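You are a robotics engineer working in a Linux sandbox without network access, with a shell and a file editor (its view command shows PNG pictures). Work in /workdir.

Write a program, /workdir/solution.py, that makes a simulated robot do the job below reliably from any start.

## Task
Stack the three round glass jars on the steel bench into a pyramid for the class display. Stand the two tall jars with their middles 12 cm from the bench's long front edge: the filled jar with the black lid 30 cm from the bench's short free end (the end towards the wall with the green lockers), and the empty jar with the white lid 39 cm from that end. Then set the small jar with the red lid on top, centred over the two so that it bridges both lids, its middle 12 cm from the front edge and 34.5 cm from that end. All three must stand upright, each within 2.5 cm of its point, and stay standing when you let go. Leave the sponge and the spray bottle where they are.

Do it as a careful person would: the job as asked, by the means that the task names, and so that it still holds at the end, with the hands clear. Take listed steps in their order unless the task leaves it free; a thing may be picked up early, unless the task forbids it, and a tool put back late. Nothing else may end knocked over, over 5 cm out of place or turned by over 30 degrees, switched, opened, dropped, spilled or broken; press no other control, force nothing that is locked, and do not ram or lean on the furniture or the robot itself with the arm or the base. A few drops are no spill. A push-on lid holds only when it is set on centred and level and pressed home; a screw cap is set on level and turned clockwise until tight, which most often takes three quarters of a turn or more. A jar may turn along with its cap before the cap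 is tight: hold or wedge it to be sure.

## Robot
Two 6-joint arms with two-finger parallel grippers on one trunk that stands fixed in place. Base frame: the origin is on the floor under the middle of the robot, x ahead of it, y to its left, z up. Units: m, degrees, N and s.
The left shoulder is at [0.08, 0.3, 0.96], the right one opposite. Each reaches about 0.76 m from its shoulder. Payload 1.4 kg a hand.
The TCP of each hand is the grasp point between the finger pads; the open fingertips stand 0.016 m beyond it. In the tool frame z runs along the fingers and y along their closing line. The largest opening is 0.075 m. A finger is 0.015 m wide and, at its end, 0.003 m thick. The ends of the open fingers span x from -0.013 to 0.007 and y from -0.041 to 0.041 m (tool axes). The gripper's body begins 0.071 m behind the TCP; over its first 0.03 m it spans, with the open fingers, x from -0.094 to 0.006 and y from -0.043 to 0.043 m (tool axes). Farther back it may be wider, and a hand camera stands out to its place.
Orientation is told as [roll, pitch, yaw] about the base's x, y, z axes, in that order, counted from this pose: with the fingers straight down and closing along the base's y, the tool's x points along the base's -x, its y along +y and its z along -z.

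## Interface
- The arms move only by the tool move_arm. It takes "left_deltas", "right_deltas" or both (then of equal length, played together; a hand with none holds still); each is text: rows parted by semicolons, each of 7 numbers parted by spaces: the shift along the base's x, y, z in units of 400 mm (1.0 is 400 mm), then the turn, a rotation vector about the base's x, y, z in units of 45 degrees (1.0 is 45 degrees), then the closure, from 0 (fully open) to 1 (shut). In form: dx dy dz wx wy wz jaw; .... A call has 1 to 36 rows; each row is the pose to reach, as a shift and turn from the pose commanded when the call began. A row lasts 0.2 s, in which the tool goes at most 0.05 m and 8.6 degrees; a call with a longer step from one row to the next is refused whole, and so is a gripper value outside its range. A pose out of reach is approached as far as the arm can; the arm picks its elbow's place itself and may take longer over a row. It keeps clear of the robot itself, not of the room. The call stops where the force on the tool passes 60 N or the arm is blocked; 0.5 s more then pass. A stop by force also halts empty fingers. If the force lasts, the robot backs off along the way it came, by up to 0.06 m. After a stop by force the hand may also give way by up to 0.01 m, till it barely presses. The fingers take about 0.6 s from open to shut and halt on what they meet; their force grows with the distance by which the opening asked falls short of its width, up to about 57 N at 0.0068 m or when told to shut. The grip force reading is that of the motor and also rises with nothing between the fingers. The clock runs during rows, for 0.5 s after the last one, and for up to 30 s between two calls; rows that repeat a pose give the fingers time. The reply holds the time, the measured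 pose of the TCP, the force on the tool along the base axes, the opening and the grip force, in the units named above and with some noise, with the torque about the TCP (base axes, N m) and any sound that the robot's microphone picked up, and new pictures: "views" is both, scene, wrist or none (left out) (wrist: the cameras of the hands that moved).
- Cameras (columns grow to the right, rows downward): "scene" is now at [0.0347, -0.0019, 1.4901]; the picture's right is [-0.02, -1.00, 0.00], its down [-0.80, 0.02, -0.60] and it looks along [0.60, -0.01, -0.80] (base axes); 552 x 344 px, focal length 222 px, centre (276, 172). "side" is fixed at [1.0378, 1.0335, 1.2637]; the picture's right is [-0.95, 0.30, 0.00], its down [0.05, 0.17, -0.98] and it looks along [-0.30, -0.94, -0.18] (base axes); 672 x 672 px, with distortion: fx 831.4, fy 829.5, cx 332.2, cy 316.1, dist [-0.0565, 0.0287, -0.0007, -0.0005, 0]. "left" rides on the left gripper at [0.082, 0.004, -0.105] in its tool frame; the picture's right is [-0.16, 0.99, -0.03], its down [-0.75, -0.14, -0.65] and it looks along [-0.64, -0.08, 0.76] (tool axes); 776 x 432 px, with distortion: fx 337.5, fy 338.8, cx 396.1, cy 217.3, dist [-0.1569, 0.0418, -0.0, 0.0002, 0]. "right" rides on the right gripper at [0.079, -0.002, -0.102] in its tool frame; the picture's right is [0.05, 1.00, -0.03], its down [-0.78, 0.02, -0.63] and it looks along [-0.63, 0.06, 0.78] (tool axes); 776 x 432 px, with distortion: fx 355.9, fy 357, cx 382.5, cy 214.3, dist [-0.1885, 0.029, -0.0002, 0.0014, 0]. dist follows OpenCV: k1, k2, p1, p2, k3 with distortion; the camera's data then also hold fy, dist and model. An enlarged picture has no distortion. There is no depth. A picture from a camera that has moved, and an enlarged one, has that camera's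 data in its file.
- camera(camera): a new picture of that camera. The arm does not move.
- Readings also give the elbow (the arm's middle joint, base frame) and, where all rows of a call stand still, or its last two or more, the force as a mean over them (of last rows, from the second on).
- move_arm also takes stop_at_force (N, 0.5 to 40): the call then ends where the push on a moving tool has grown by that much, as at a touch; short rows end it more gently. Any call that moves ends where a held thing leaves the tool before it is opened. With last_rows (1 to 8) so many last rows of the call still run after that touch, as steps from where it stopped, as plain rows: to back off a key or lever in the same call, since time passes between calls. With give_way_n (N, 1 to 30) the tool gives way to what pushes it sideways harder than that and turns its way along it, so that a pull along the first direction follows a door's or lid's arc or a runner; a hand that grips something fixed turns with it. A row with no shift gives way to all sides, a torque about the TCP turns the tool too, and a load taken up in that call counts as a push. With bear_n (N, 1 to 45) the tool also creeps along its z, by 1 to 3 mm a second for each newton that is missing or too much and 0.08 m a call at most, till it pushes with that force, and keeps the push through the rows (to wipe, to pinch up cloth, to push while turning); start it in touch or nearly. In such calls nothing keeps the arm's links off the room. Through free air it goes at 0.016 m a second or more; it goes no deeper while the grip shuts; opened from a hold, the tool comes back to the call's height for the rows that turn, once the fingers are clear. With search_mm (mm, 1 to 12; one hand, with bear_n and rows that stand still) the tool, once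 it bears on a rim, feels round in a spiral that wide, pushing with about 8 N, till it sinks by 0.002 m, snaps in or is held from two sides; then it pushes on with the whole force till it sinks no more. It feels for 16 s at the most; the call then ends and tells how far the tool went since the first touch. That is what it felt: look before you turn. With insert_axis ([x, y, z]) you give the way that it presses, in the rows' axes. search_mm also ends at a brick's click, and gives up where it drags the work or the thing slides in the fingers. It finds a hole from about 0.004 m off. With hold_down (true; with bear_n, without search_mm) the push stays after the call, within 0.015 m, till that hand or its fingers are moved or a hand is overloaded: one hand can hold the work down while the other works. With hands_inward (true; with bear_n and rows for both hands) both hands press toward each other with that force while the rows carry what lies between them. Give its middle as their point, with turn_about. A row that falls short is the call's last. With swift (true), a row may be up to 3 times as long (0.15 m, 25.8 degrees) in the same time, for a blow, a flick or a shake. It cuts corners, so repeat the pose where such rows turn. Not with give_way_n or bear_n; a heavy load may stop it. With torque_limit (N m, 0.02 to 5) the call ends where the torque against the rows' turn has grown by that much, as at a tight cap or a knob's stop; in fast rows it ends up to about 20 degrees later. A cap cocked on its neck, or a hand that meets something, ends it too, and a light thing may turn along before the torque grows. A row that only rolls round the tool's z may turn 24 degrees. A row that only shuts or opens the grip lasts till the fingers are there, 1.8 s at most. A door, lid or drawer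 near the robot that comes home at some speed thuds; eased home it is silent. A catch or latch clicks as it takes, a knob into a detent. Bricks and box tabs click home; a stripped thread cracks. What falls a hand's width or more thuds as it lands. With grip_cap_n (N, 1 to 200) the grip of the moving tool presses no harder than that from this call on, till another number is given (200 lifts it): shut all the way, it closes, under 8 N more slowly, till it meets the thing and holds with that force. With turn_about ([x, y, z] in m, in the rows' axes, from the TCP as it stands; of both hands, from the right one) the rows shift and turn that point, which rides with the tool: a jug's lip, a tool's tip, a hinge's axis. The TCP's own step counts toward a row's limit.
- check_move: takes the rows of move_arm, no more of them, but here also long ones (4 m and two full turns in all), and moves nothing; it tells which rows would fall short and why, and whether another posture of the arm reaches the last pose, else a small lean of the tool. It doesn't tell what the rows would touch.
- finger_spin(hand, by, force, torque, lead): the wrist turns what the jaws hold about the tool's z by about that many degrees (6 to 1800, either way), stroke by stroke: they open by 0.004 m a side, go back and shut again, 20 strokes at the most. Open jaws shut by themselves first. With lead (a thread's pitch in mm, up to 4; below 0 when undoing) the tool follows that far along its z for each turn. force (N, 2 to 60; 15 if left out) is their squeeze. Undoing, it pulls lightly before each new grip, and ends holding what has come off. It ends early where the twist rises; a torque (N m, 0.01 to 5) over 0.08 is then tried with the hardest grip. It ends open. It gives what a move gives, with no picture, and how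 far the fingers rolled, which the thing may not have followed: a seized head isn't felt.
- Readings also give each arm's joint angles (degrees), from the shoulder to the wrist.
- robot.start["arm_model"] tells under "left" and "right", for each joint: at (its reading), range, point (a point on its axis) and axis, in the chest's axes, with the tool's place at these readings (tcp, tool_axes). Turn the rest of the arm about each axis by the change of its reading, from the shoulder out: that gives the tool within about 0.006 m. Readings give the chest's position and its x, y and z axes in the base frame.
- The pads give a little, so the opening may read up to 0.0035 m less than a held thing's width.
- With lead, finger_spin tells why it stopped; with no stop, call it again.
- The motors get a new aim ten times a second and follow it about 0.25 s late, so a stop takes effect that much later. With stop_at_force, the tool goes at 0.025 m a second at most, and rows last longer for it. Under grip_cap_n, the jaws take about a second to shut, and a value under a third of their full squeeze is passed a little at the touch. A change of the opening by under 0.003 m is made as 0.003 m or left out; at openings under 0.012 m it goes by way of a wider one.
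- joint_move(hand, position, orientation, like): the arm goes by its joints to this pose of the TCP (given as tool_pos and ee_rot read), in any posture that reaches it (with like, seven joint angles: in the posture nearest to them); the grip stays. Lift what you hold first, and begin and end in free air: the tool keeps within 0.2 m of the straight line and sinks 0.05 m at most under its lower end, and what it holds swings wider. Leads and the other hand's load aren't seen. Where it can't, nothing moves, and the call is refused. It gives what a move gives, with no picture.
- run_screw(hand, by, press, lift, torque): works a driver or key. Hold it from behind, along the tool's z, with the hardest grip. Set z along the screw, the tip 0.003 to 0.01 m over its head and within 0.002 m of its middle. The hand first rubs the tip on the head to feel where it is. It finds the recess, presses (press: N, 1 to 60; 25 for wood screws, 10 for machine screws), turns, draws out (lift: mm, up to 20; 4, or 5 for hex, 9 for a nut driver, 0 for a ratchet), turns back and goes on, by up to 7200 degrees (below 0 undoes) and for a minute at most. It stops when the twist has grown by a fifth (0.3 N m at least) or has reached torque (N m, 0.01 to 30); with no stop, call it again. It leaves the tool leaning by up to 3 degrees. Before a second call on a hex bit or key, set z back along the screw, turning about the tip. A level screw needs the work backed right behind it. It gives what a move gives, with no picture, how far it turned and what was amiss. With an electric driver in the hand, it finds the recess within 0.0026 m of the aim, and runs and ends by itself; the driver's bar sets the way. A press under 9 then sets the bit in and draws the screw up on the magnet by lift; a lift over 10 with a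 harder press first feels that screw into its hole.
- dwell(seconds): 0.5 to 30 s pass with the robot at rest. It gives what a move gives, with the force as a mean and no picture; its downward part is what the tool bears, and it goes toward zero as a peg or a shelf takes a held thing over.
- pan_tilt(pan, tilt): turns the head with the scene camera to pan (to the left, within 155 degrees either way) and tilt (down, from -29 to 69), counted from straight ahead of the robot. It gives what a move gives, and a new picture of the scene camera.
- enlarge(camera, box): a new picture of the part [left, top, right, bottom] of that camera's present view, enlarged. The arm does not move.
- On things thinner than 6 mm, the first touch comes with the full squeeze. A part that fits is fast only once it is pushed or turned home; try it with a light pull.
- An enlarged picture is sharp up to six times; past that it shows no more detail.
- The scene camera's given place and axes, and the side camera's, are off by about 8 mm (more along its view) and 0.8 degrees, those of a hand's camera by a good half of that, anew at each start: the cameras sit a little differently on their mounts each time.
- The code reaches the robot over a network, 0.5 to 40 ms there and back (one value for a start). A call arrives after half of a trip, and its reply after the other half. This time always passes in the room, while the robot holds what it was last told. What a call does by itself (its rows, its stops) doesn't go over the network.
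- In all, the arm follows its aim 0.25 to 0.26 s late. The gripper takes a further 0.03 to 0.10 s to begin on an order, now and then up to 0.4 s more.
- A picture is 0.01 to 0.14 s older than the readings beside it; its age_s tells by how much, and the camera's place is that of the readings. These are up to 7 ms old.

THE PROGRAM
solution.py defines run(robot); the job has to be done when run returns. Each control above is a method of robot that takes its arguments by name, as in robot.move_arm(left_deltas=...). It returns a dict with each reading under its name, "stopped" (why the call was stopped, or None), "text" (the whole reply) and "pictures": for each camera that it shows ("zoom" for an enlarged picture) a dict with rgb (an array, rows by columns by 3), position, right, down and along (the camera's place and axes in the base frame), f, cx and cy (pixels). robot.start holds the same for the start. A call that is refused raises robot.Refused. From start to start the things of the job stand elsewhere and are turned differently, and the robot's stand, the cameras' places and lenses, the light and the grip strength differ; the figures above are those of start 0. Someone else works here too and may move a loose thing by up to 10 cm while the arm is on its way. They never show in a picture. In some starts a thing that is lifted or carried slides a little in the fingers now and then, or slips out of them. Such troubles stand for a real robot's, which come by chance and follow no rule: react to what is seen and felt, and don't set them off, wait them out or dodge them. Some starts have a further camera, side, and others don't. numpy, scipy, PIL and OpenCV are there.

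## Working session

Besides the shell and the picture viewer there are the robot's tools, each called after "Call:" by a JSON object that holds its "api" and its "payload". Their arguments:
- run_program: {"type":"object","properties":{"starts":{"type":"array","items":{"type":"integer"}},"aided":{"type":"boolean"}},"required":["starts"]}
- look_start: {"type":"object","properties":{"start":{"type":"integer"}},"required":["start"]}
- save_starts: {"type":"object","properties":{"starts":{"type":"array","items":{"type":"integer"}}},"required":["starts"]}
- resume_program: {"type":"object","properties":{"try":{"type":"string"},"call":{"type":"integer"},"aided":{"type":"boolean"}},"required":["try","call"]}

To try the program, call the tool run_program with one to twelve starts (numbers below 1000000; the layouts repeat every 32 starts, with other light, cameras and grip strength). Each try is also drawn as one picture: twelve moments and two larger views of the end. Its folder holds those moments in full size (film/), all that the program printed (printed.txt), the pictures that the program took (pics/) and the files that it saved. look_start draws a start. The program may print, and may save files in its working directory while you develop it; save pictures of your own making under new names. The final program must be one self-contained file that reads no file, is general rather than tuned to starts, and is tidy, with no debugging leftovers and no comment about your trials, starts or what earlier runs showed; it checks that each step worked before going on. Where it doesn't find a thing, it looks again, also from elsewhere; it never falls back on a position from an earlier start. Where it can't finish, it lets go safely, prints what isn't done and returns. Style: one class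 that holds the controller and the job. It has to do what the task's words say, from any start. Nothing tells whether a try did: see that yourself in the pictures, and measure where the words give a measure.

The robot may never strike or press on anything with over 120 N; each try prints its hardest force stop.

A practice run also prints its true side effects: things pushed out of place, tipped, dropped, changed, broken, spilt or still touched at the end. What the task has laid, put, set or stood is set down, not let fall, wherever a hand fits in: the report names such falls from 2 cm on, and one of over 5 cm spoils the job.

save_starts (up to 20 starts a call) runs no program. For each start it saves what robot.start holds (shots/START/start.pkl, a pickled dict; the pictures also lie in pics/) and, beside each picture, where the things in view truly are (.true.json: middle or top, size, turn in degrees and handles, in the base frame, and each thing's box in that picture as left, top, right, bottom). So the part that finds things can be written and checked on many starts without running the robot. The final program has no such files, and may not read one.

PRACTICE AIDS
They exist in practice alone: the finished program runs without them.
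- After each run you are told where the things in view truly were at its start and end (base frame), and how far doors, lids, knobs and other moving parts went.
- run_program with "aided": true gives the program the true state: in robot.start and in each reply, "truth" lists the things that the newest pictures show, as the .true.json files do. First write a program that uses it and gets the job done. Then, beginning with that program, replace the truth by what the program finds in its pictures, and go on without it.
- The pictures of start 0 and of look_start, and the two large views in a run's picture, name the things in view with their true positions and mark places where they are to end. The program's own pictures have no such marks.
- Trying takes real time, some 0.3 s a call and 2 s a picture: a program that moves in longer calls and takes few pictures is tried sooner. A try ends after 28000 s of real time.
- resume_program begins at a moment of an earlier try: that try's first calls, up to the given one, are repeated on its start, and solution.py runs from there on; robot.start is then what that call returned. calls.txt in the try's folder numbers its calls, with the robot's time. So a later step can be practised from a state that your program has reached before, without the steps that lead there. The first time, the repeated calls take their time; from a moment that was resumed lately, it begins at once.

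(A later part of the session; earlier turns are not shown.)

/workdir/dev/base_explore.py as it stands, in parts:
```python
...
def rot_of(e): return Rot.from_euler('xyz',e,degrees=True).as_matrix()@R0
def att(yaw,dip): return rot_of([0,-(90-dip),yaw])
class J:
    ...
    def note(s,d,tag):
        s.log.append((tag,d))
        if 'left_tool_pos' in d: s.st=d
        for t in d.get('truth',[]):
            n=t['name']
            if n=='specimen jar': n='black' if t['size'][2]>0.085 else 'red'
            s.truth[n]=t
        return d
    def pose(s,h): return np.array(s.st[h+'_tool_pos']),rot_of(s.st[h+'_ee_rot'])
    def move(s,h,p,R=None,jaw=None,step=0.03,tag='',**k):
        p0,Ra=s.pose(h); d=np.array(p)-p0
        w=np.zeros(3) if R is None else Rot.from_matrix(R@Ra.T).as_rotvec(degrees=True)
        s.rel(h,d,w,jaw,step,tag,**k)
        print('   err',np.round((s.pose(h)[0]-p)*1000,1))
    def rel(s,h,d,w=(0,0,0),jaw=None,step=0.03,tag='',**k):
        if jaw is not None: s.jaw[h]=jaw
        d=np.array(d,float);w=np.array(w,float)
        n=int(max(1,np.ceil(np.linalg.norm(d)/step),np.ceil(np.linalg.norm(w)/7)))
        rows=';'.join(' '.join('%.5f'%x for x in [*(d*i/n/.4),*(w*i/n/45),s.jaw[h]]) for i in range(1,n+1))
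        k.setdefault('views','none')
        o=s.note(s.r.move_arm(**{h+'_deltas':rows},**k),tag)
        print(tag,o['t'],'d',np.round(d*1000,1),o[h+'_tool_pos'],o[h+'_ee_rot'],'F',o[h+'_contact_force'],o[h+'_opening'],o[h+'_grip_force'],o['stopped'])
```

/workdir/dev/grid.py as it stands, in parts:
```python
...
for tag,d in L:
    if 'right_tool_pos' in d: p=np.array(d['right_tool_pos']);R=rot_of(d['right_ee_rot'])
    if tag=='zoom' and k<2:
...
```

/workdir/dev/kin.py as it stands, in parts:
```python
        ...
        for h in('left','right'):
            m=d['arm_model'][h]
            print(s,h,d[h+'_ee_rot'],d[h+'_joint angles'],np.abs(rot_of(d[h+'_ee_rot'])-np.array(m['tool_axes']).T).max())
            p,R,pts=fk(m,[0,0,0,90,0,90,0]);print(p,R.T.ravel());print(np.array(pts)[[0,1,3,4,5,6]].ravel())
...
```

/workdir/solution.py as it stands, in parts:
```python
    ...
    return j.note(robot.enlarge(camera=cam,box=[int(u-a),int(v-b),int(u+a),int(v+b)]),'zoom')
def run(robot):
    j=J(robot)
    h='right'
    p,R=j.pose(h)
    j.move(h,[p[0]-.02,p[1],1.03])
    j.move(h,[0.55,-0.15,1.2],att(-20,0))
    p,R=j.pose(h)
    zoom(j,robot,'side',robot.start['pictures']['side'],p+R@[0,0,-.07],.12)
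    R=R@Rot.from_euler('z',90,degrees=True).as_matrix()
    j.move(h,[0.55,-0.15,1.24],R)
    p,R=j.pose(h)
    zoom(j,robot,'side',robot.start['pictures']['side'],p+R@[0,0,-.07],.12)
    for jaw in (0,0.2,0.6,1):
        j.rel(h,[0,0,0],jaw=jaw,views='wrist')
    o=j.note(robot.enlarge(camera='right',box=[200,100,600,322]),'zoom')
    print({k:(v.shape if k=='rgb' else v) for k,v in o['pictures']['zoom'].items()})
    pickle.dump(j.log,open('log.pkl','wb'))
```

View /workdir/dev/a.png

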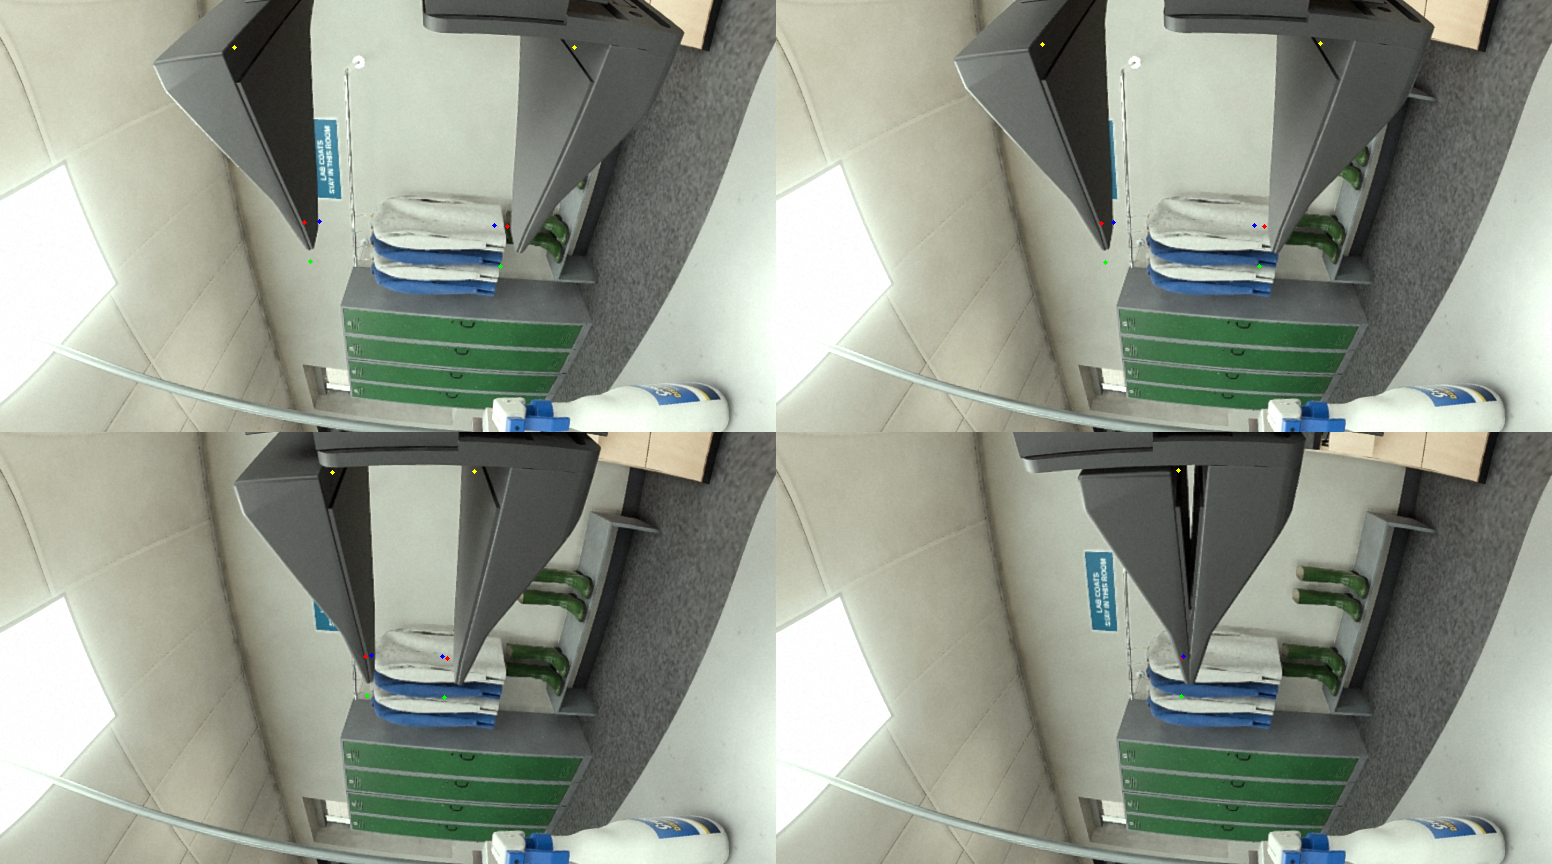

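View /workdir/dev/b.png

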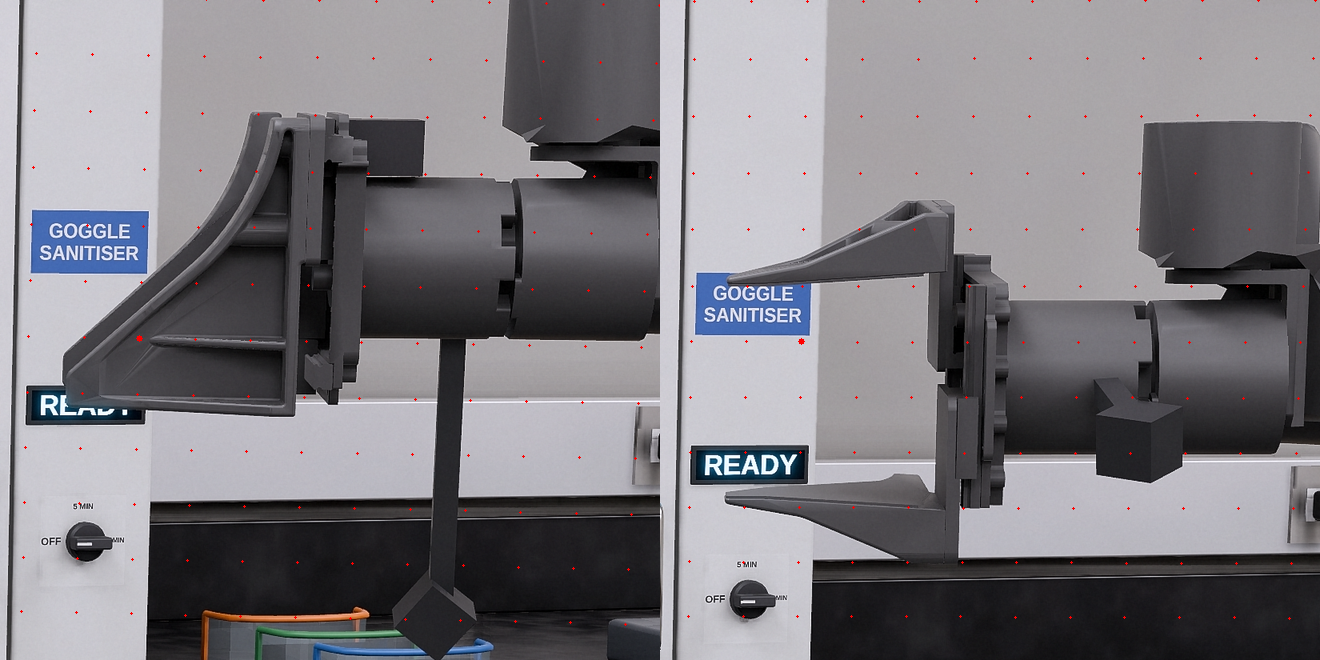

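```bash
cd /workdir; python3 - <<'E'
import pickle
L=pickle.load(open('runs/003_start0/log.pkl','rb'))
for tag,d in L:
    if d.get('pictures'): print(tag,list(d['pictures']),[(t['name'][:8],[k for k in t if 'box' in k]) for t in d.get('truth',[])][:3])
print(L[0][1]['truth'][0], L[-1][1].get('truth','none')[:1])
s=open('dev/base_explore.py').read()
s=s.replace("s.log.append((tag,d))","s.log.append((tag,d))").replace("        print(tag,o['t']","        o['cmd']=(h,d,w)\n        if 0: print(tag,o['t']").replace("        print('   err'","        if 0: print('   err'")
open('dev/base_explore.py','w').write(s)
s+='''
def run(robot):
    j=J(robot)
    rng=np.random.default_rng(0)
    for h,sg in(('right',-1),('left',1)):
        p,R=j.pose(h)
        j.move(h,[p[0]-.02,p[1],1.06])
        j.move(h,[0.6,0.15*sg,1.1],att(-sg*(18 if sg<0 else 35),30))
        x=np.zeros(3)
        for i in range(45):
            d=rng.normal(size=3)*rng.choice([.002,.004,.012])-.3*x
            j.rel(h,d,step=rng.choice([.004,.01]));x+=d
            if i%9==0: j.rel(h,[0,0,0])
        j.move(h,[0.27,0.42*sg,1.1],att(25*sg,60))
    pickle.dump(j.log,open('log.pkl','wb'))
'''
open('solution.py','w').write(s)
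E
```

```text
start ['scene', 'right', 'left', 'side'] [('specimen', []), ('fluid wo', []), ('screw-to', [])]
scene ['scene'] [('specimen', []), ('fluid wo', []), ('screw-to', [])]
zoom ['zoom'] [('specimen', []), ('fluid wo', []), ('screw-to', [])]
zoom ['zoom'] [('specimen', []), ('fluid wo', []), ('screw-to', [])]
zoom ['zoom'] [('specimen', []), ('fluid wo', []), ('screw-to', [])]
zoom ['zoom'] [('specimen', []), ('fluid wo', []), ('screw-to', [])]
look ['scene', 'right'] [('specimen', []), ('fluid wo', []), ('screw-to', [])]
look ['scene', 'right'] [('specimen', []), ('fluid wo', []), ('screw-to', [])]
look ['scene', 'right'] [('specimen', []), ('fluid wo', []), ('screw-to', [])]
side ['side'] [('specimen', []), ('fluid wo', []), ('screw-to', [])]
zoom ['zoom'] [('specimen', []), ('fluid wo', []), ('screw-to', [])]
look ['scene', 'left'] [('specimen', []), ('fluid wo', []), ('screw-to', [])]
look ['scene', 'left'] [('specimen', []), ('fluid wo', []), ('screw-to', [])]
look ['scene', 'left'] [('specimen', []), ('fluid wo', []), ('screw-to', [])]
side ['side'] [('specimen', []), ('fluid wo', []), ('screw-to', [])]
zoom ['zoom'] [('specimen', []), ('fluid wo', []), ('screw-to', [])]
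{'name': 'specimen jar', 'centre': [0.689, -0.098, 0.921], 'size': [0.079, 0.079, 0.108], 'yaw': -91.0, 'tilt': 0, 'foot_top_z': [0.867, 0.975]} [{'name': 'specimen jar', 'centre': [0.689, -0.098, 0.921], 'size': [0.079, 0.079, 0.108], 'yaw': -91.0, 'tilt': 0, 'foot_top_z': [0.867, 0.975]}]
```

Call:
{"api": "run_program", "payload": {"starts": [0,3], "aided": true}}

```text
start 0: the program ran to its end; ended at 109 s after 106 calls; force stops 0; side effects: none; picture: runs/006_start0/film.png
truly, at the start (base frame, m): specimen jar middle [0.689, -0.098, 0.921], turned -91.0 degrees; fluid worktop top [0.751, 0.048, 0.867], turned -91.0 degrees; screw-top jar middle [0.719, 0.106, 0.92], turned 85.0 degrees; specimen jar middle [0.552, 0.202, 0.901], turned 90.0 degrees; sponge middle [0.516, -0.232, 0.883]; lid middle [0.719, 0.106, 0.969], turned 85.0 degrees; fluid pump outlet valve middle [0.625, 0.557, 1.083], turned to -0.0 degrees (shut 0.0, open 90.0); fluid cupboard left door middle [0.46, 0.275, 0.469], turned to 0.0 degrees (shut 0.0, open 100.0); fluid cupboard right door middle [0.451, -0.165, 0.469], turned to 0.0 degrees (shut 0.0, open 100.0)
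truly, at the end (base frame, m): specimen jar middle [0.689, -0.098, 0.921], turned -91.0 degrees; fluid worktop top [0.751, 0.048, 0.867], turned -91.0 degrees; screw-top jar middle [0.719, 0.106, 0.92], turned 85.0 degrees; specimen jar middle [0.552, 0.202, 0.901], turned 90.0 degrees; fluid pump outlet valve middle [0.625, 0.557, 1.083], turned to -0.0 degrees (shut 0.0, open 90.0); sponge middle [0.516, -0.232, 0.883]
truly, parts that move: fluid pump outlet valve turns from 0 (shut) to 90 (open) degrees: -0 at the start, -0 to -0 on the way, -0 at the end; fluid cupboard left door turns from 0 (shut) to 100 (open) degrees: 0 at the start, 0 to 0 on the way, 0 at the end; fluid cupboard right door turns from 0 (shut) to 100 (open) degrees: 0 at the start, 0 to 0 on the way, 0 at the end; second disinfectant bottle trigger turns from 0 (shut) to 20 (open) degrees: -0 at the start, -0 to -0 on the way, -0 at the end

start 3: the program ran to its end; ended at 112 s after 106 calls; force stops 0; side effects: none; picture: runs/006_start3/film.png
truly, at the start (base frame, m): specimen jar middle [0.66, -0.139, 0.943], turned 99.0 degrees; fluid worktop top [0.72, 0.022, 0.888], turned -92.0 degrees; screw-top jar middle [0.651, 0.035, 0.942], turned -92.0 degrees; specimen jar middle [0.511, 0.127, 0.923], turned 69.0 degrees; sponge middle [0.534, -0.298, 0.904]; fluid cupboard left door middle [0.427, 0.256, 0.483], turned to 0.0 degrees (shut 0.0, open 100.0); fluid cupboard right door middle [0.412, -0.191, 0.483], turned to 0.0 degrees (shut 0.0, open 100.0); fluid pump outlet valve middle [0.597, 0.542, 1.108], turned to -0.0 degrees (shut 0.0, open 90.0); lid middle [0.651, 0.035, 0.992], turned -92.0 degrees; disinfectant bottle middle [0.743,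 -0.342, 1.023], turned -138.0 degrees
truly, at the end (base frame, m): specimen jar middle [0.66, -0.139, 0.943], turned 99.0 degrees; fluid worktop top [0.72, 0.022, 0.888], turned -92.0 degrees; screw-top jar middle [0.651, 0.035, 0.942], turned -92.0 degrees; specimen jar middle [0.511, 0.127, 0.923], turned 69.0 degrees; fluid pump outlet valve middle [0.597, 0.542, 1.108], turned to -0.0 degrees (shut 0.0, open 90.0); sponge middle [0.534, -0.298, 0.904]
truly, parts that move: fluid cupboard left door turns from 0 (shut) to 100 (open) degrees: 0 at the start, 0 to 0 on the way, 0 at the end; fluid cupboard right door turns from 0 (shut) to 100 (open) degrees: 0 at the start, 0 to 0 on the way, 0 at the end; fluid pump outlet valve turns from 0 (shut) to 90 (open) degrees: -0 at the start, -0 to -0 on the way, -0 at the end; second disinfectant bottle trigger turns from 0 (shut) to 20 (open) degrees: -0 at the start, -0 to -0 on the way, -0 at the end; fluid pump switch turns from -24 (shut) to 24 (open) degrees: -24 at the start, -24 to -24 on the way, -24 at the end
```

```bash
cd /workdir; python3 -c "import matplotlib; print(matplotlib.__version__)"; cat > dev/fric.py <<'E'
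import pickle,numpy as np,sys,cv2
from scipy.spatial.transform import Rotation as Rot
from scipy.optimize import least_squares
sys.path.insert(0,'dev');from kin import *
np.set_printoptions(precision=2,suppress=True,linewidth=200)
idx=[0,1,3,4,5,6]
def ik(m,p,R,q0):
    def f(x):
        q=np.zeros(7);q[idx]=x;a,B,_=fk(m,q)
        return np.r_[(a-p),.2*Rot.from_matrix(B@R.T).as_rotvec()]
    return least_squares(f,np.array(q0)[idx],x_scale=1,xtol=1e-10,ftol=1e-12,gtol=1e-12).x
rows=[]
for run in sys.argv[1:]:
    L=pickle.load(open(run+'/log.pkl','rb'));S=L[0][1]
    for h in('right','left'):
        m=S['arm_model'][h];p=np.array(S[h+'_tool_pos']);R=rot_of(S[h+'_ee_rot']);C=[];M=[]
        for tag,d in L[1:]:
            if d['cmd'][0]!=h: continue
            p=p+d['cmd'][1];R=Rot.from_rotvec(d['cmd'][2],degrees=True).as_matrix()@R
            C.append(ik(m,p,R,d[h+'_joint angles']));M.append(ik(m,np.array(d[h+'_tool_pos']),rot_of(d[h+'_ee_rot']),d[h+'_joint angles']))
        C=np.array(C)[1:-1];M=np.array(M)[1:-1]
        ims=[]
        for k in range(6):
            im=np.full((260,260,3),255,np.uint8);cv2.line(im,(130,0),(130,260),(200,200,200));cv2.line(im,(0,130),(260,130),(200,200,200))
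            for g in(-1,1): cv2.line(im,(0,130+100*g),(260,130+100*g),(230,230,230));cv2.line(im,(130+50*g,0),(130+50*g,260),(230,230,230))
            e=C[:,k]-M[:,k];e0=np.median(e)
            for a,b in zip(C[1:,k]-M[:-1,k],e[1:]): cv2.circle(im,(int(130+np.clip(a,-2.5,2.5)*50),int(130-b*100)),2,(0,0,200),-1)
            cv2.putText(im,f'{run[-6:]} {h} j{k}',(2,12),0,.4,(0,0,0));cv2.rectangle(im,(0,0),(259,259),(0,0,0));ims.append(im)
        rows.append(np.hstack(ims))
cv2.imwrite('dev/a.png',np.vstack(rows))
E
python3 dev/fric.py runs/006_start0 runs/006_start3
```

```text
Traceback (most recent call last):
  File "<string>", line 1, in <module>
    import matplotlib; print(matplotlib.__version__)
    ^^^^^^^^^^^^^^^^^
ModuleNotFoundError: No module named 'matplotlib'
```

View /workdir/dev/a.png

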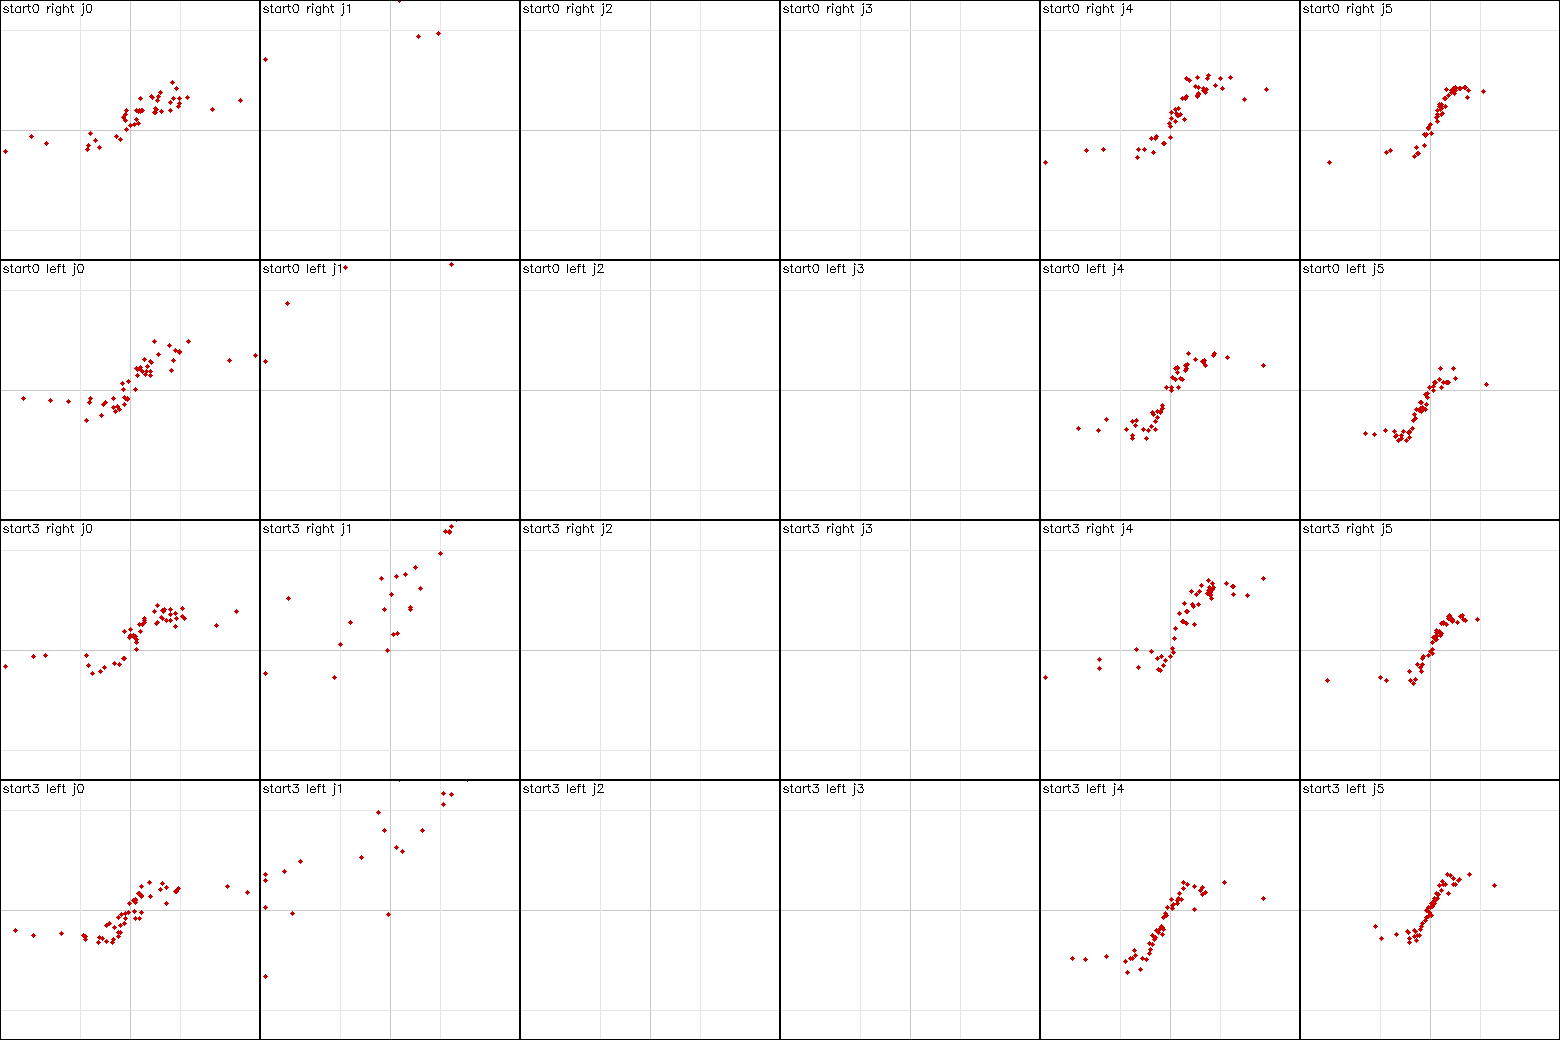

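```bash
cd /workdir; python3 - <<'E'
s=open('dev/fric.py').read()
s=s.replace("p=np.array(S[h+'_tool_pos']);","p=np.array(S[h+'_tool_pos'])+[0.002,0,0.014];")
s=s.replace("zip(C[1:,k]-M[:-1,k],e[1:])","zip(C[1:,k]-M[:-1,k]-e0,e[1:]-e0)").replace("j{k}'","j{k} {e0:.2f}'").replace("for k in range(6)","for k in range(4)")
open('dev/fric.py','w').write(s)
E
python3 dev/fric.py runs/006_start0 runs/006_start3
```

```text
(no output)
```

View /workdir/dev/a.png

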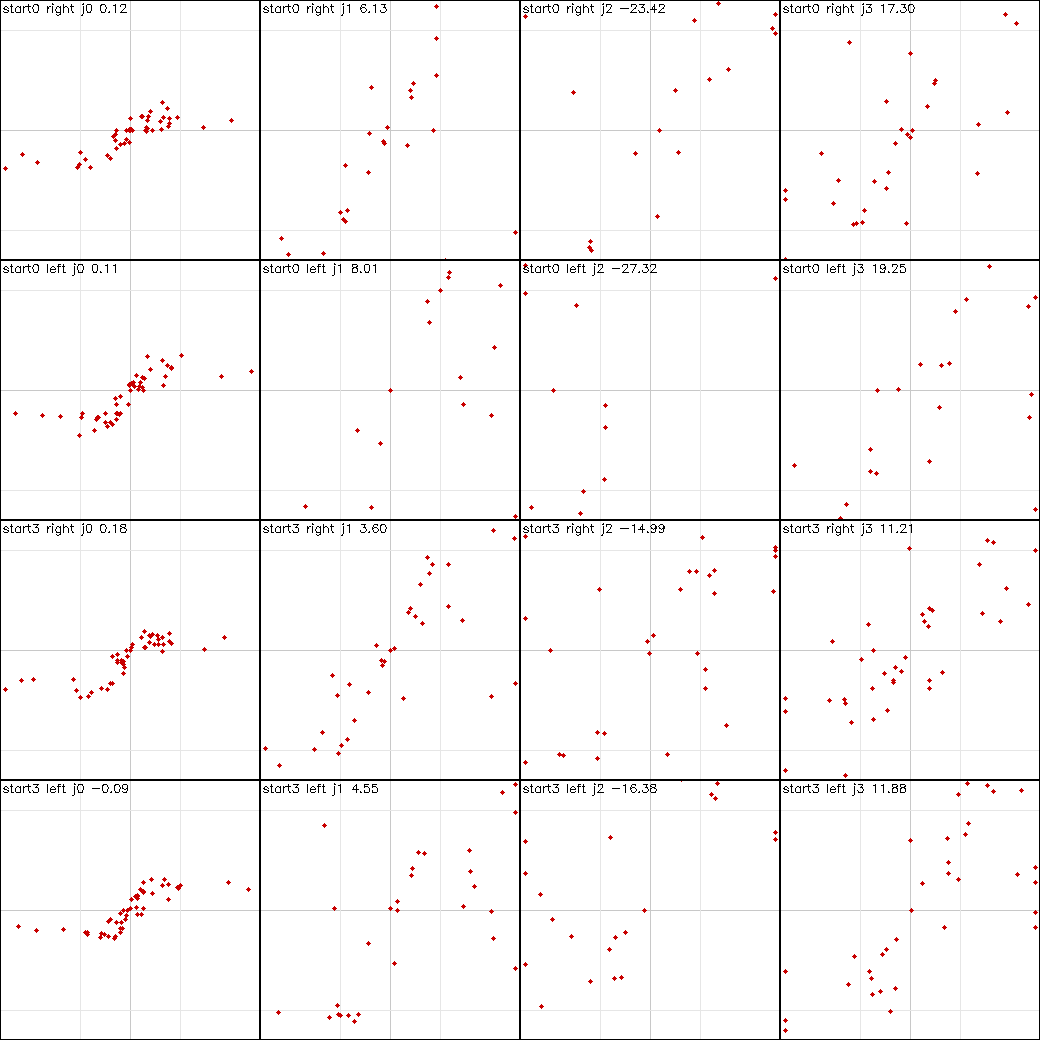

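```bash
cd /workdir; cat > dev/fric2.py <<'E'
import pickle,numpy as np,sys
np.set_printoptions(precision=1,suppress=True,linewidth=200)
L=pickle.load(open('runs/006_start0/log.pkl','rb'));S=L[0][1];h='right'
p=np.array(S[h+'_tool_pos']);l=p
for tag,d in L[1:32]:
    p=p+d['cmd'][1];m=np.array(d[h+'_tool_pos'])
    print(d['cmd'][1]*1000,'moved',(m-l)*1000,'lag',(p-m)*1000,d[h+'_ee_rot'][1],np.array(d[h+'_joint angles'])[[1,3,4]],d[h+'_contact_force']);l=m
E
python3 dev/fric2.py
```

```text
[-20.    0.  174.6] moved [-15.    0.6 127.9] lag [-5.  -0.6 46.7] 0.3 [22.4 70.1 87.8] [-2.4, 0.9, -2.2]
[217.4 147.3  86.7] moved [214.7 144.6  99.3] lag [-2.3  2.1 34.1] -61.5 [22.8 66.6 29. ] [-3.0, -0.1, 0.7]
[ 0.3 -0.3  1.3] moved [ 0.   0.2 -0.8] lag [-2.   1.6 36.2] -61.4 [22.9 66.6 29. ] [-3.7, -1.7, -1.1]
[0. 0. 0.] moved [0.  0.  0.1] lag [-2.   1.6 36.1] -61.4 [22.9 66.6 29. ] [-4.5, -1.0, -1.5]
[-6.5  4.4 15.3] moved [-5.   5.4 12.7] lag [-3.6  0.7 38.6] -61.5 [22.9 63.7 31.9] [-5.1, -1.5, -3.4]
[ -6.6 -16.4 -12.4] moved [ -4.8 -13.5 -21.8] lag [-5.3 -2.3 48. ] -59.9 [20.7 70.6 28.8] [5.3, 2.4, 3.0]
[-24.1   1.1 -16.2] moved [-23.5  -3.  -16.4] lag [-5.9  1.8 48.2] -60.0 [14.4 82.7 23. ] [5.1, 0.6, 3.0]
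[8.9 2.1 5.3] moved [ 6.2  2.9 14.9] lag [-3.2  1.  38.6] -61.6 [15.3 79.5 23.7] [-4.4, -1.8, -2.6]
[ 7.9  8.2 -0.6] moved [ 7.7  8.1 -2. ] lag [-3.   1.1 40. ] -61.3 [17.7 76.6 24.4] [-1.5, -1.6, -2.4]
[16.9  1.4 -6.7] moved [16.6  2.6 -6.5] lag [-2.7 -0.1 39.8] -61.3 [21.6 72.8 24.4] [-7.4, -1.3, -3.4]
[-4.5  2.5 -7.9] moved [ -1.7   1.6 -13.3] lag [-5.6  0.8 45.2] -60.3 [21.5 75.1 23.1] [3.3, 0.6, 1.3]
[1.7 1.3 7.5] moved [0.7 1.  8.3] lag [-4.6  1.1 44.4] -60.9 [21.5 73.7 23.9] [-3.9, -2.4, -3.1]
[-0.8 -1.8  7.5] moved [-1.1 -0.8  8.6] lag [-4.3  0.1 43.3] -61.0 [21.5 71.8 25.7] [-4.2, -2.0, -3.4]
[0. 0. 0.] moved [ 0.1  0.  -0.1] lag [-4.4  0.1 43.4] -61.0 [21.5 71.8 25.7] [-3.3, -0.6, -3.1]
[-3.   5.3  7.5] moved [-2.9  4.7  9.4] lag [-4.4  0.7 41.5] -61.2 [21.5 69.9 27.5] [-3.7, -1.1, -4.0]
[ 6.1 -6.1 17.4] moved [ 4.6 -3.8 19.9] lag [-2.9 -1.6 38.9] -61.5 [23.5 62.5 32.6] [-8.4, -1.4, -5.5]
[ 4.7  2.1 -4.6] moved [ 3.6  0.6 -6.2] lag [-1.8 -0.1 40.5] -60.9 [24.5 62.1 32.5] [-5.0, -1.2, -3.0]
[-0.3  1.5 -9.1] moved [  1.8   0.9 -10.2] lag [-3.9  0.5 41.6] -60.7 [24.5 64.2 30.6] [3.3, 2.1, 3.4]
[  5.    6.8 -15.4] moved [ 3.4  5.9 -8.4] lag [-2.4  1.4 34.5] -61.4 [24.7 66.6 27.4] [-0.1, 0.3, 2.2]
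[-3.4 -8.3 10.4] moved [-1.5 -4.2 -2.3] lag [-4.3 -2.7 47.2] -60.5 [24.6 66.6 28.3] [-0.4, 0.5, -0.6]
[ 3.3 -4.2 19.3] moved [ 1.8 -5.3 27.6] lag [-2.8 -1.7 38.9] -61.4 [26.1 58.5 34.1] [-9.1, -1.5, -5.6]
[  6.  -26.3  -4.9] moved [  6.4 -25.9  -7.1] lag [-3.3 -2.1 41.1] -60.8 [26.1 59.7 33.6] [1.1, 0.8, 0.8]
[0.6 5.6 3.3] moved [-0.1  2.6  4.5] lag [-2.6  0.9 39.9] -61.3 [26.2 58.9 33.9] [-10.7, -2.1, -6.5]
[0. 0. 0.] moved [-0.1  0.1  0.4] lag [-2.5  0.8 39.5] -61.3 [26.1 58.9 33.8] [-5.4, -1.2, -4.3]
[-6.3 10.1 -4.8] moved [ -3.1  10.8 -10.5] lag [-5.6  0.1 45.2] -60.2 [26.1 60.6 33.1] [4.8, 0.3, 2.4]
[-1.4  2.1 -4.3] moved [-0.4  2.8 -7.2] lag [-6.6 -0.6 48.1] -60.0 [25.8 62.5 31.8] [10.9, 1.6, 5.7]
[-3.9  4.  -1.1] moved [-3.5  3.3 -2.3] lag [-7.   0.  49.3] -59.9 [25.1 64.1 31.1] [4.7, 0.0, 1.9]
[-1.7  4.9 -2.5] moved [-2.   5.3 -1.6] lag [-6.6 -0.4 48.3] -60.0 [24.7 65.1 30.3] [5.5, 0.9, 3.5]
[-1.4 -2.9 -0.2] moved [-1.6 -2.8 -0.4] lag [-6.4 -0.5 48.6] -59.9 [24.1 66.1 30. ] [10.1, 3.0, 5.3]
[ 1.1 -0.3 -3.8] moved [ 0.7  0.4 -3.9] lag [-6.  -1.1 48.6] -59.9 [24.  67.  29.1] [5.4, 1.3, 2.2]
[ 2.4  5.  -0.6] moved [-0.4  1.7  0.2] lag [-3.2  2.1 47.8] -59.9 [24.1 67.  29.1] [-4.2, -2.0, -3.1]
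```

```bash
cd /workdir; python3 - <<'E'
s=open('dev/fric.py').read()
s=s.replace("        for tag,d in L[1:]:\n","        LL=[d for _,d in L[1:] if d['cmd'][0]==h];lag=p+np.cumsum([d['cmd'][1] for d in LL],0)-[d[h+'_tool_pos'] for d in LL];p=p-(lag[1:-1].max(0)+lag[1:-1].min(0))/2\n        for tag,d in L[1:]:\n")
s=s.replace("e0=np.median(e)","e0=(e.max()+e.min())/2")
open('dev/fric.py','w').write(s)
E
python3 dev/fric.py runs/006_start0 runs/006_start3
```

```text
(no output)
```

View /workdir/dev/a.png

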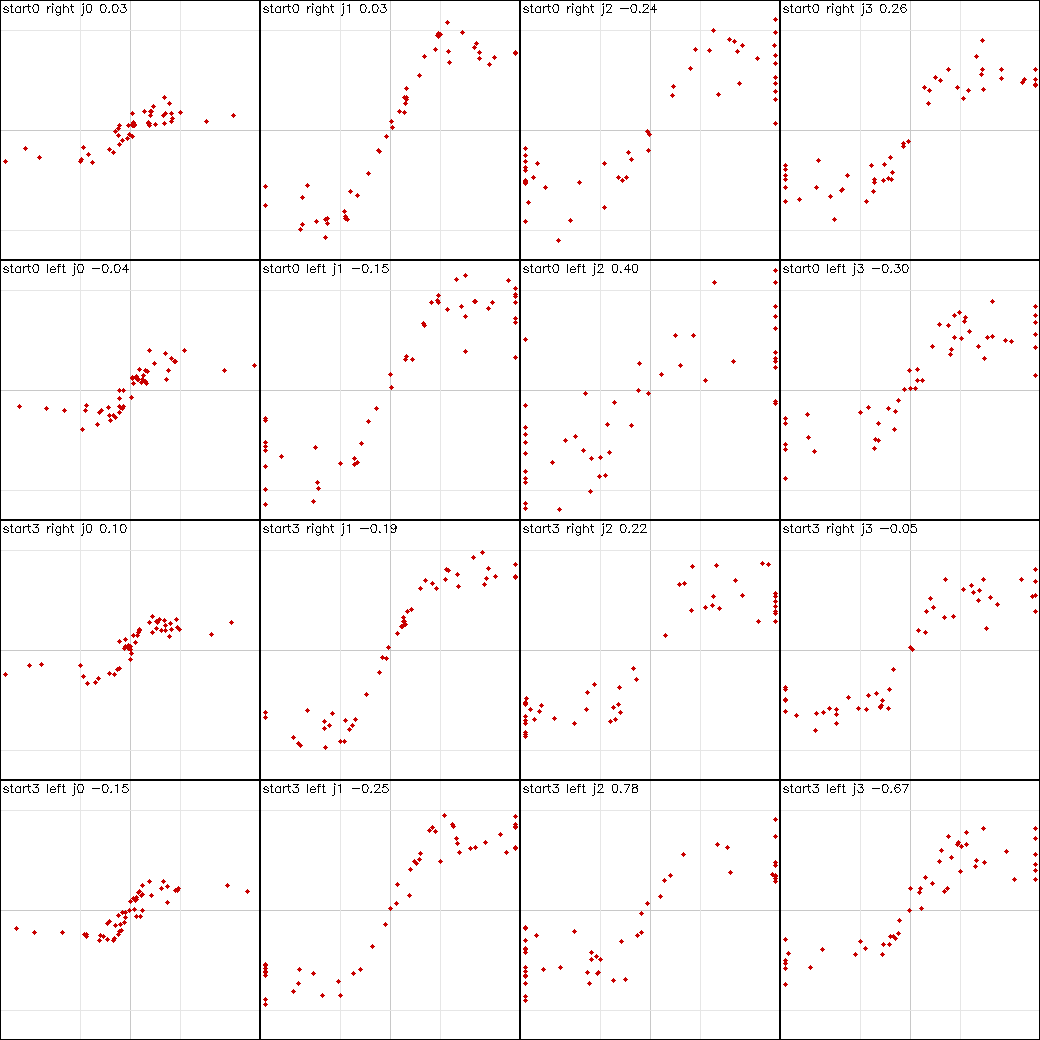

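```bash
cd /workdir; mkdir -p src; cat > src/00_head.py <<'E'
import cv2
import numpy as np
from scipy.spatial.transform import Rotation

SIDE = {"left": 1.0, "right": -1.0}
UP = np.array([0.0, 0.0, 1.0])
FINGERS_AHEAD = np.array([[0.0, 0.0, 1.0], [0.0, 1.0, 0.0], [-1.0, 0.0, 0.0]])
FINGERS_DOWN = np.diag([-1.0, 1.0, -1.0])
UPPER_ARM, FOREARM, FOREARM_KINK, WRIST_LINK = 0.264, 0.2522, 13.76, 0.074
WRIST_TO_TCP = np.array([0.044, 0.0, 0.1663])
JOINT_LOW = np.array([-140.0, -88.0, 13.76, -88.0, -88.0, -118.0])
JOINT_HIGH = np.array([140.0, 118.0, 175.0, 88.0, 88.0, 118.0])
DEAD_BAND = np.array([0.22, 0.8, 0.5, 0.5, 0.38, 0.3])


def turn(axes, angles):
    return Rotation.from_euler(axes, angles, degrees=True).as_matrix()


def attitude(yaw, dip):
    return turn("ZY", [yaw, dip]) @ FINGERS_AHEAD


def heading(yaw):
    return np.array([np.cos(np.radians(yaw)), np.sin(np.radians(yaw)), 0.0])


class Motion:
    def __init__(self, robot):
        self.robot = robot
        self.state = robot.start
        self.lag = {hand: np.zeros(6) for hand in SIDE}
        self.jaw = {hand: 0.0 for hand in SIDE}

    def pose(self, hand):
        return np.array(self.state[hand + "_tool_pos"]), turn("xyz", self.state[hand + "_ee_rot"]) @ FINGERS_DOWN

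    @staticmethod
    def joints(hand, pos, rot):
        """Joint angles for TCP poses (arrays of any leading shape); out of reach, the elbow is straight."""
        wrist = pos - rot @ WRIST_TO_TCP - [0.06, 0.3 * SIDE[hand], 0.96]
        swing = np.arctan2(wrist[..., 1], wrist[..., 0])
        cos, sin = np.cos(swing)[..., None], np.sin(swing)[..., None]
        out, across = cos * rot[..., 0, :] + sin * rot[..., 1, :], cos * rot[..., 1, :] - sin * rot[..., 0, :]
        pitch = np.arctan2(-rot[..., 2, 2], out[..., 2])
        yaw = np.arcsin(np.clip(across[..., 2], -1, 1))
        roll = np.arctan2(across[..., 0], across[..., 1])
        far = np.hypot(wrist[..., 0], wrist[..., 1]) - 0.02 - WRIST_LINK * np.cos(pitch)
        high = wrist[..., 2] + WRIST_LINK * np.sin(pitch)
        bend = np.arccos(np.clip((far**2 + high**2 - UPPER_ARM**2 - FOREARM**2) / (2 * UPPER_ARM * FOREARM), -1, 1))
        shoulder = np.arctan2(far, high) - np.arctan2(FOREARM * np.sin(bend), UPPER_ARM + FOREARM * np.cos(bend))
        angles = np.stack([swing, shoulder, bend, pitch - shoulder - bend, yaw, roll], -1)
        return np.degrees(angles) + [0, 0, FOREARM_KINK, 90 - FOREARM_KINK, 0, 0]

    @staticmethod
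    def tool_pose(hand, angles):
        swing, shoulder, elbow, wrist, yaw, roll = angles
        pitch = shoulder + elbow - 90 + wrist
        leans = np.radians([shoulder, shoulder + elbow - FOREARM_KINK, pitch + 90])
        links = np.array([UPPER_ARM, FOREARM, WRIST_LINK])
        rot = turn("Z", swing) @ turn("YZX", [pitch, yaw, roll]) @ FINGERS_AHEAD
        pos = heading(swing) * (0.02 + links @ np.sin(leans)) + UP * (links @ np.cos(leans))
        return pos + rot @ WRIST_TO_TCP + [0.06, 0.3 * SIDE[hand], 0.96], rot

    def move(self, hand, pos, rot, speed=0.15, **options):
        pos0, rot0 = self.pose(hand)
        spin = Rotation.from_matrix(rot @ rot0.T).as_rotvec()
        count = int(np.clip(np.ceil(max(np.linalg.norm(pos - pos0) / (0.2 * speed), np.linalg.norm(spin) / 0.085)), 2, 35))
        shares = np.linspace(0, 1, count + 1)[1:]
        shares -= 0.3 * np.sin(2 * np.pi * shares) / (2 * np.pi)
        before, lag = self.joints(hand, pos0, rot0), self.lag[hand]
        origin, axes = self.tool_pose(hand, before + lag)
        rows = []
        for share in shares:
            angles = self.joints(hand, pos0 + share * (pos - pos0), Rotation.from_rotvec(share * spin).as_matrix() @ rot0)
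            lag, before = np.clip(lag + 12 * (angles - before), -DEAD_BAND, DEAD_BAND), angles
            aim, aim_axes = self.tool_pose(hand, angles + lag)
            rows.append([*(aim - origin) / 0.4, *Rotation.from_matrix(aim_axes @ axes.T).as_rotvec(degrees=True) / 45, self.jaw[hand]])
        text = ";".join(" ".join(f"{value:.5f}" for value in row) for row in rows)
        self.state = self.robot.move_arm(**{hand + "_deltas": text}, **options)
        self.lag[hand] = np.clip(before + lag - self.joints(hand, *self.pose(hand)), -DEAD_BAND, DEAD_BAND)
        self.state["aim"] = (hand, pos, rot)
        return self.state["stopped"] is None
E
cat > dev/collect_tail.py <<'E'

import pickle
def pack(d):
    d=dict(d);d['pictures']={k:dict(v,rgb=None) for k,v in d.get('pictures',{}).items()};return d
def run(robot):
    m=Motion(robot);log=[];truth={}
    def note(tag,d):
        log.append((tag,d))
        for t in d.get('truth',[]):
            n=t['name']
            if n=='specimen jar': n='black' if t['size'][2]>0.085 else 'red'
            if n=='screw-top jar': n='white'
            truth[n]=t
        return d
    def mv(h,p,R,tag='move',**k):
        m.move(h,np.array(p),R,**k);note(tag,m.state)
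    note('start',robot.start)
    park=lambda h:mv(h,[0.24,0.42*SIDE[h],1.12],attitude(25*SIDE[h],50))
    for h in SIDE:
        p,R=m.pose(h);mv(h,[min(p[0],0.3),p[1],1.06],attitude(0,65));park(h)
    c=note('scene',robot.pan_tilt(pan=0,tilt=50))['pictures']['scene']
    def px(P):
        q=np.atleast_2d(P)-c['position'];return np.c_[c['cx']+c['f']*(q@c['right'])/(q@c['along']),c['cy']+c['f']*(q@c['down'])/(q@c['along'])]
    def zoom(tag,P,k):
        a,b=276/k,172/k;u,v=np.clip(px(P)[0],[a,b],[552-a,344-b])
        note(tag,robot.enlarge(camera='scene',box=[int(u-a),int(v-b),int(u+a),int(v+b)]))
    zoom('wide',[.55,0,.95],400/c['f'])
    for n in('black','white','red'): zoom('zoom '+n,truth[n]['centre'],1300/c['f'])
    rng=np.random.default_rng(int(c['f']*10))
    for h,n,dip in(('right','black',35),('left','white',rng.uniform(25,35)),('right','white',rng.uniform(22,30)),('left','red',45)):
        t=truth[n];P=np.array([*t['centre'][:2],t['foot_top_z'][1]-0.005])
        yaw=np.degrees(np.arctan2(P[1]-.3*SIDE[h],P[0]-.06));u=heading(yaw);R=attitude(yaw,dip)
        if m.joints(h,P-.05*u+.03*UP,R)[2]<25: continue
        mv(h,P-.13*u+.12*UP,R)
        for back,up in((0.10,0.04),(0.07,0.025),(0.05,0.02 if (h,n)==('left','white') else 0.005)):
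            mv(h,P-back*u+up*UP,R,tag='look '+n,speed=.06,views='wrist')
        mv(h,P-.13*u+.12*UP,R);park(h)
    pickle.dump((truth,log),open('log.pkl','wb'))
E
cat src/00_head.py dev/collect_tail.py > solution.py; python3 - <<'E'
import pickle,numpy as np,runpy
S=runpy.run_path('solution.py');M=S['Motion']
L=pickle.load(open('runs/003_start0/log.pkl','rb'))
class R: pass
for i in (0,2,14,44):
    r=R();r.start=L[i][1];m=M(r)
    for h in('left','right'):
        q=m.joints(h,*m.pose(h));p,Ro=m.tool_pose(h,q);print(q.round(1),r.start[h+'_joint angles'],np.abs(p-m.pose(h)[0]).max(),np.abs(Ro-m.pose(h)[1]).max())
E
```

```text
[-0.  26.6 93.  60.1 -0.4  0.3] [0.0, 26.7, 0.0, 93.0, 60.1, 89.6, -0.2] 0.0 2.220446049250313e-16
[ 0.2 26.6 93.3 59.8  0.3 -0.3] [0.2, 26.6, 0.0, 93.3, 59.8, 89.7, -0.3] 1.1102230246251565e-16 1.9168694409543718e-16
[ 31.3 -20.3  98.6  71.3  -2.9   5.2] [-31.2, -20.3, 0.0, 98.6, 71.3, 87.1, -5.1] 0.0 4.440892098500626e-16
[ 0.3 26.6 93.3 59.8  0.3 -0.3] [0.3, 26.6, 0.0, 93.3, 59.8, 89.7, -0.3] 1.1102230246251565e-16 1.1102230246251565e-16
[ 31.2 -20.3  98.7  71.3  -2.8   5.1] [-31.2, -20.3, 0.0, 98.6, 71.3, 87.2, -5.1] 0.0 2.220446049250313e-16
[18.  30.5 79.9  8.6 -0.1 -0.1] [18.0, 30.5, 0.0, 79.9, 8.6, 90.0, -0.1] 1.1102230246251565e-16 2.220446049250313e-16
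[-16.5  34.3  78.6   2.4   0.1   0.1] [16.5, 34.3, 0.0, 78.6, 2.4, 90.0, -0.1] 1.1102230246251565e-16 2.220446049250313e-16
[-32.  -20.2  99.2  70.7   3.   -5.5] [-32.0, -20.2, 0.0, 99.2, 70.7, 86.9, -5.5] 0.0 1.1102230246251565e-16
```

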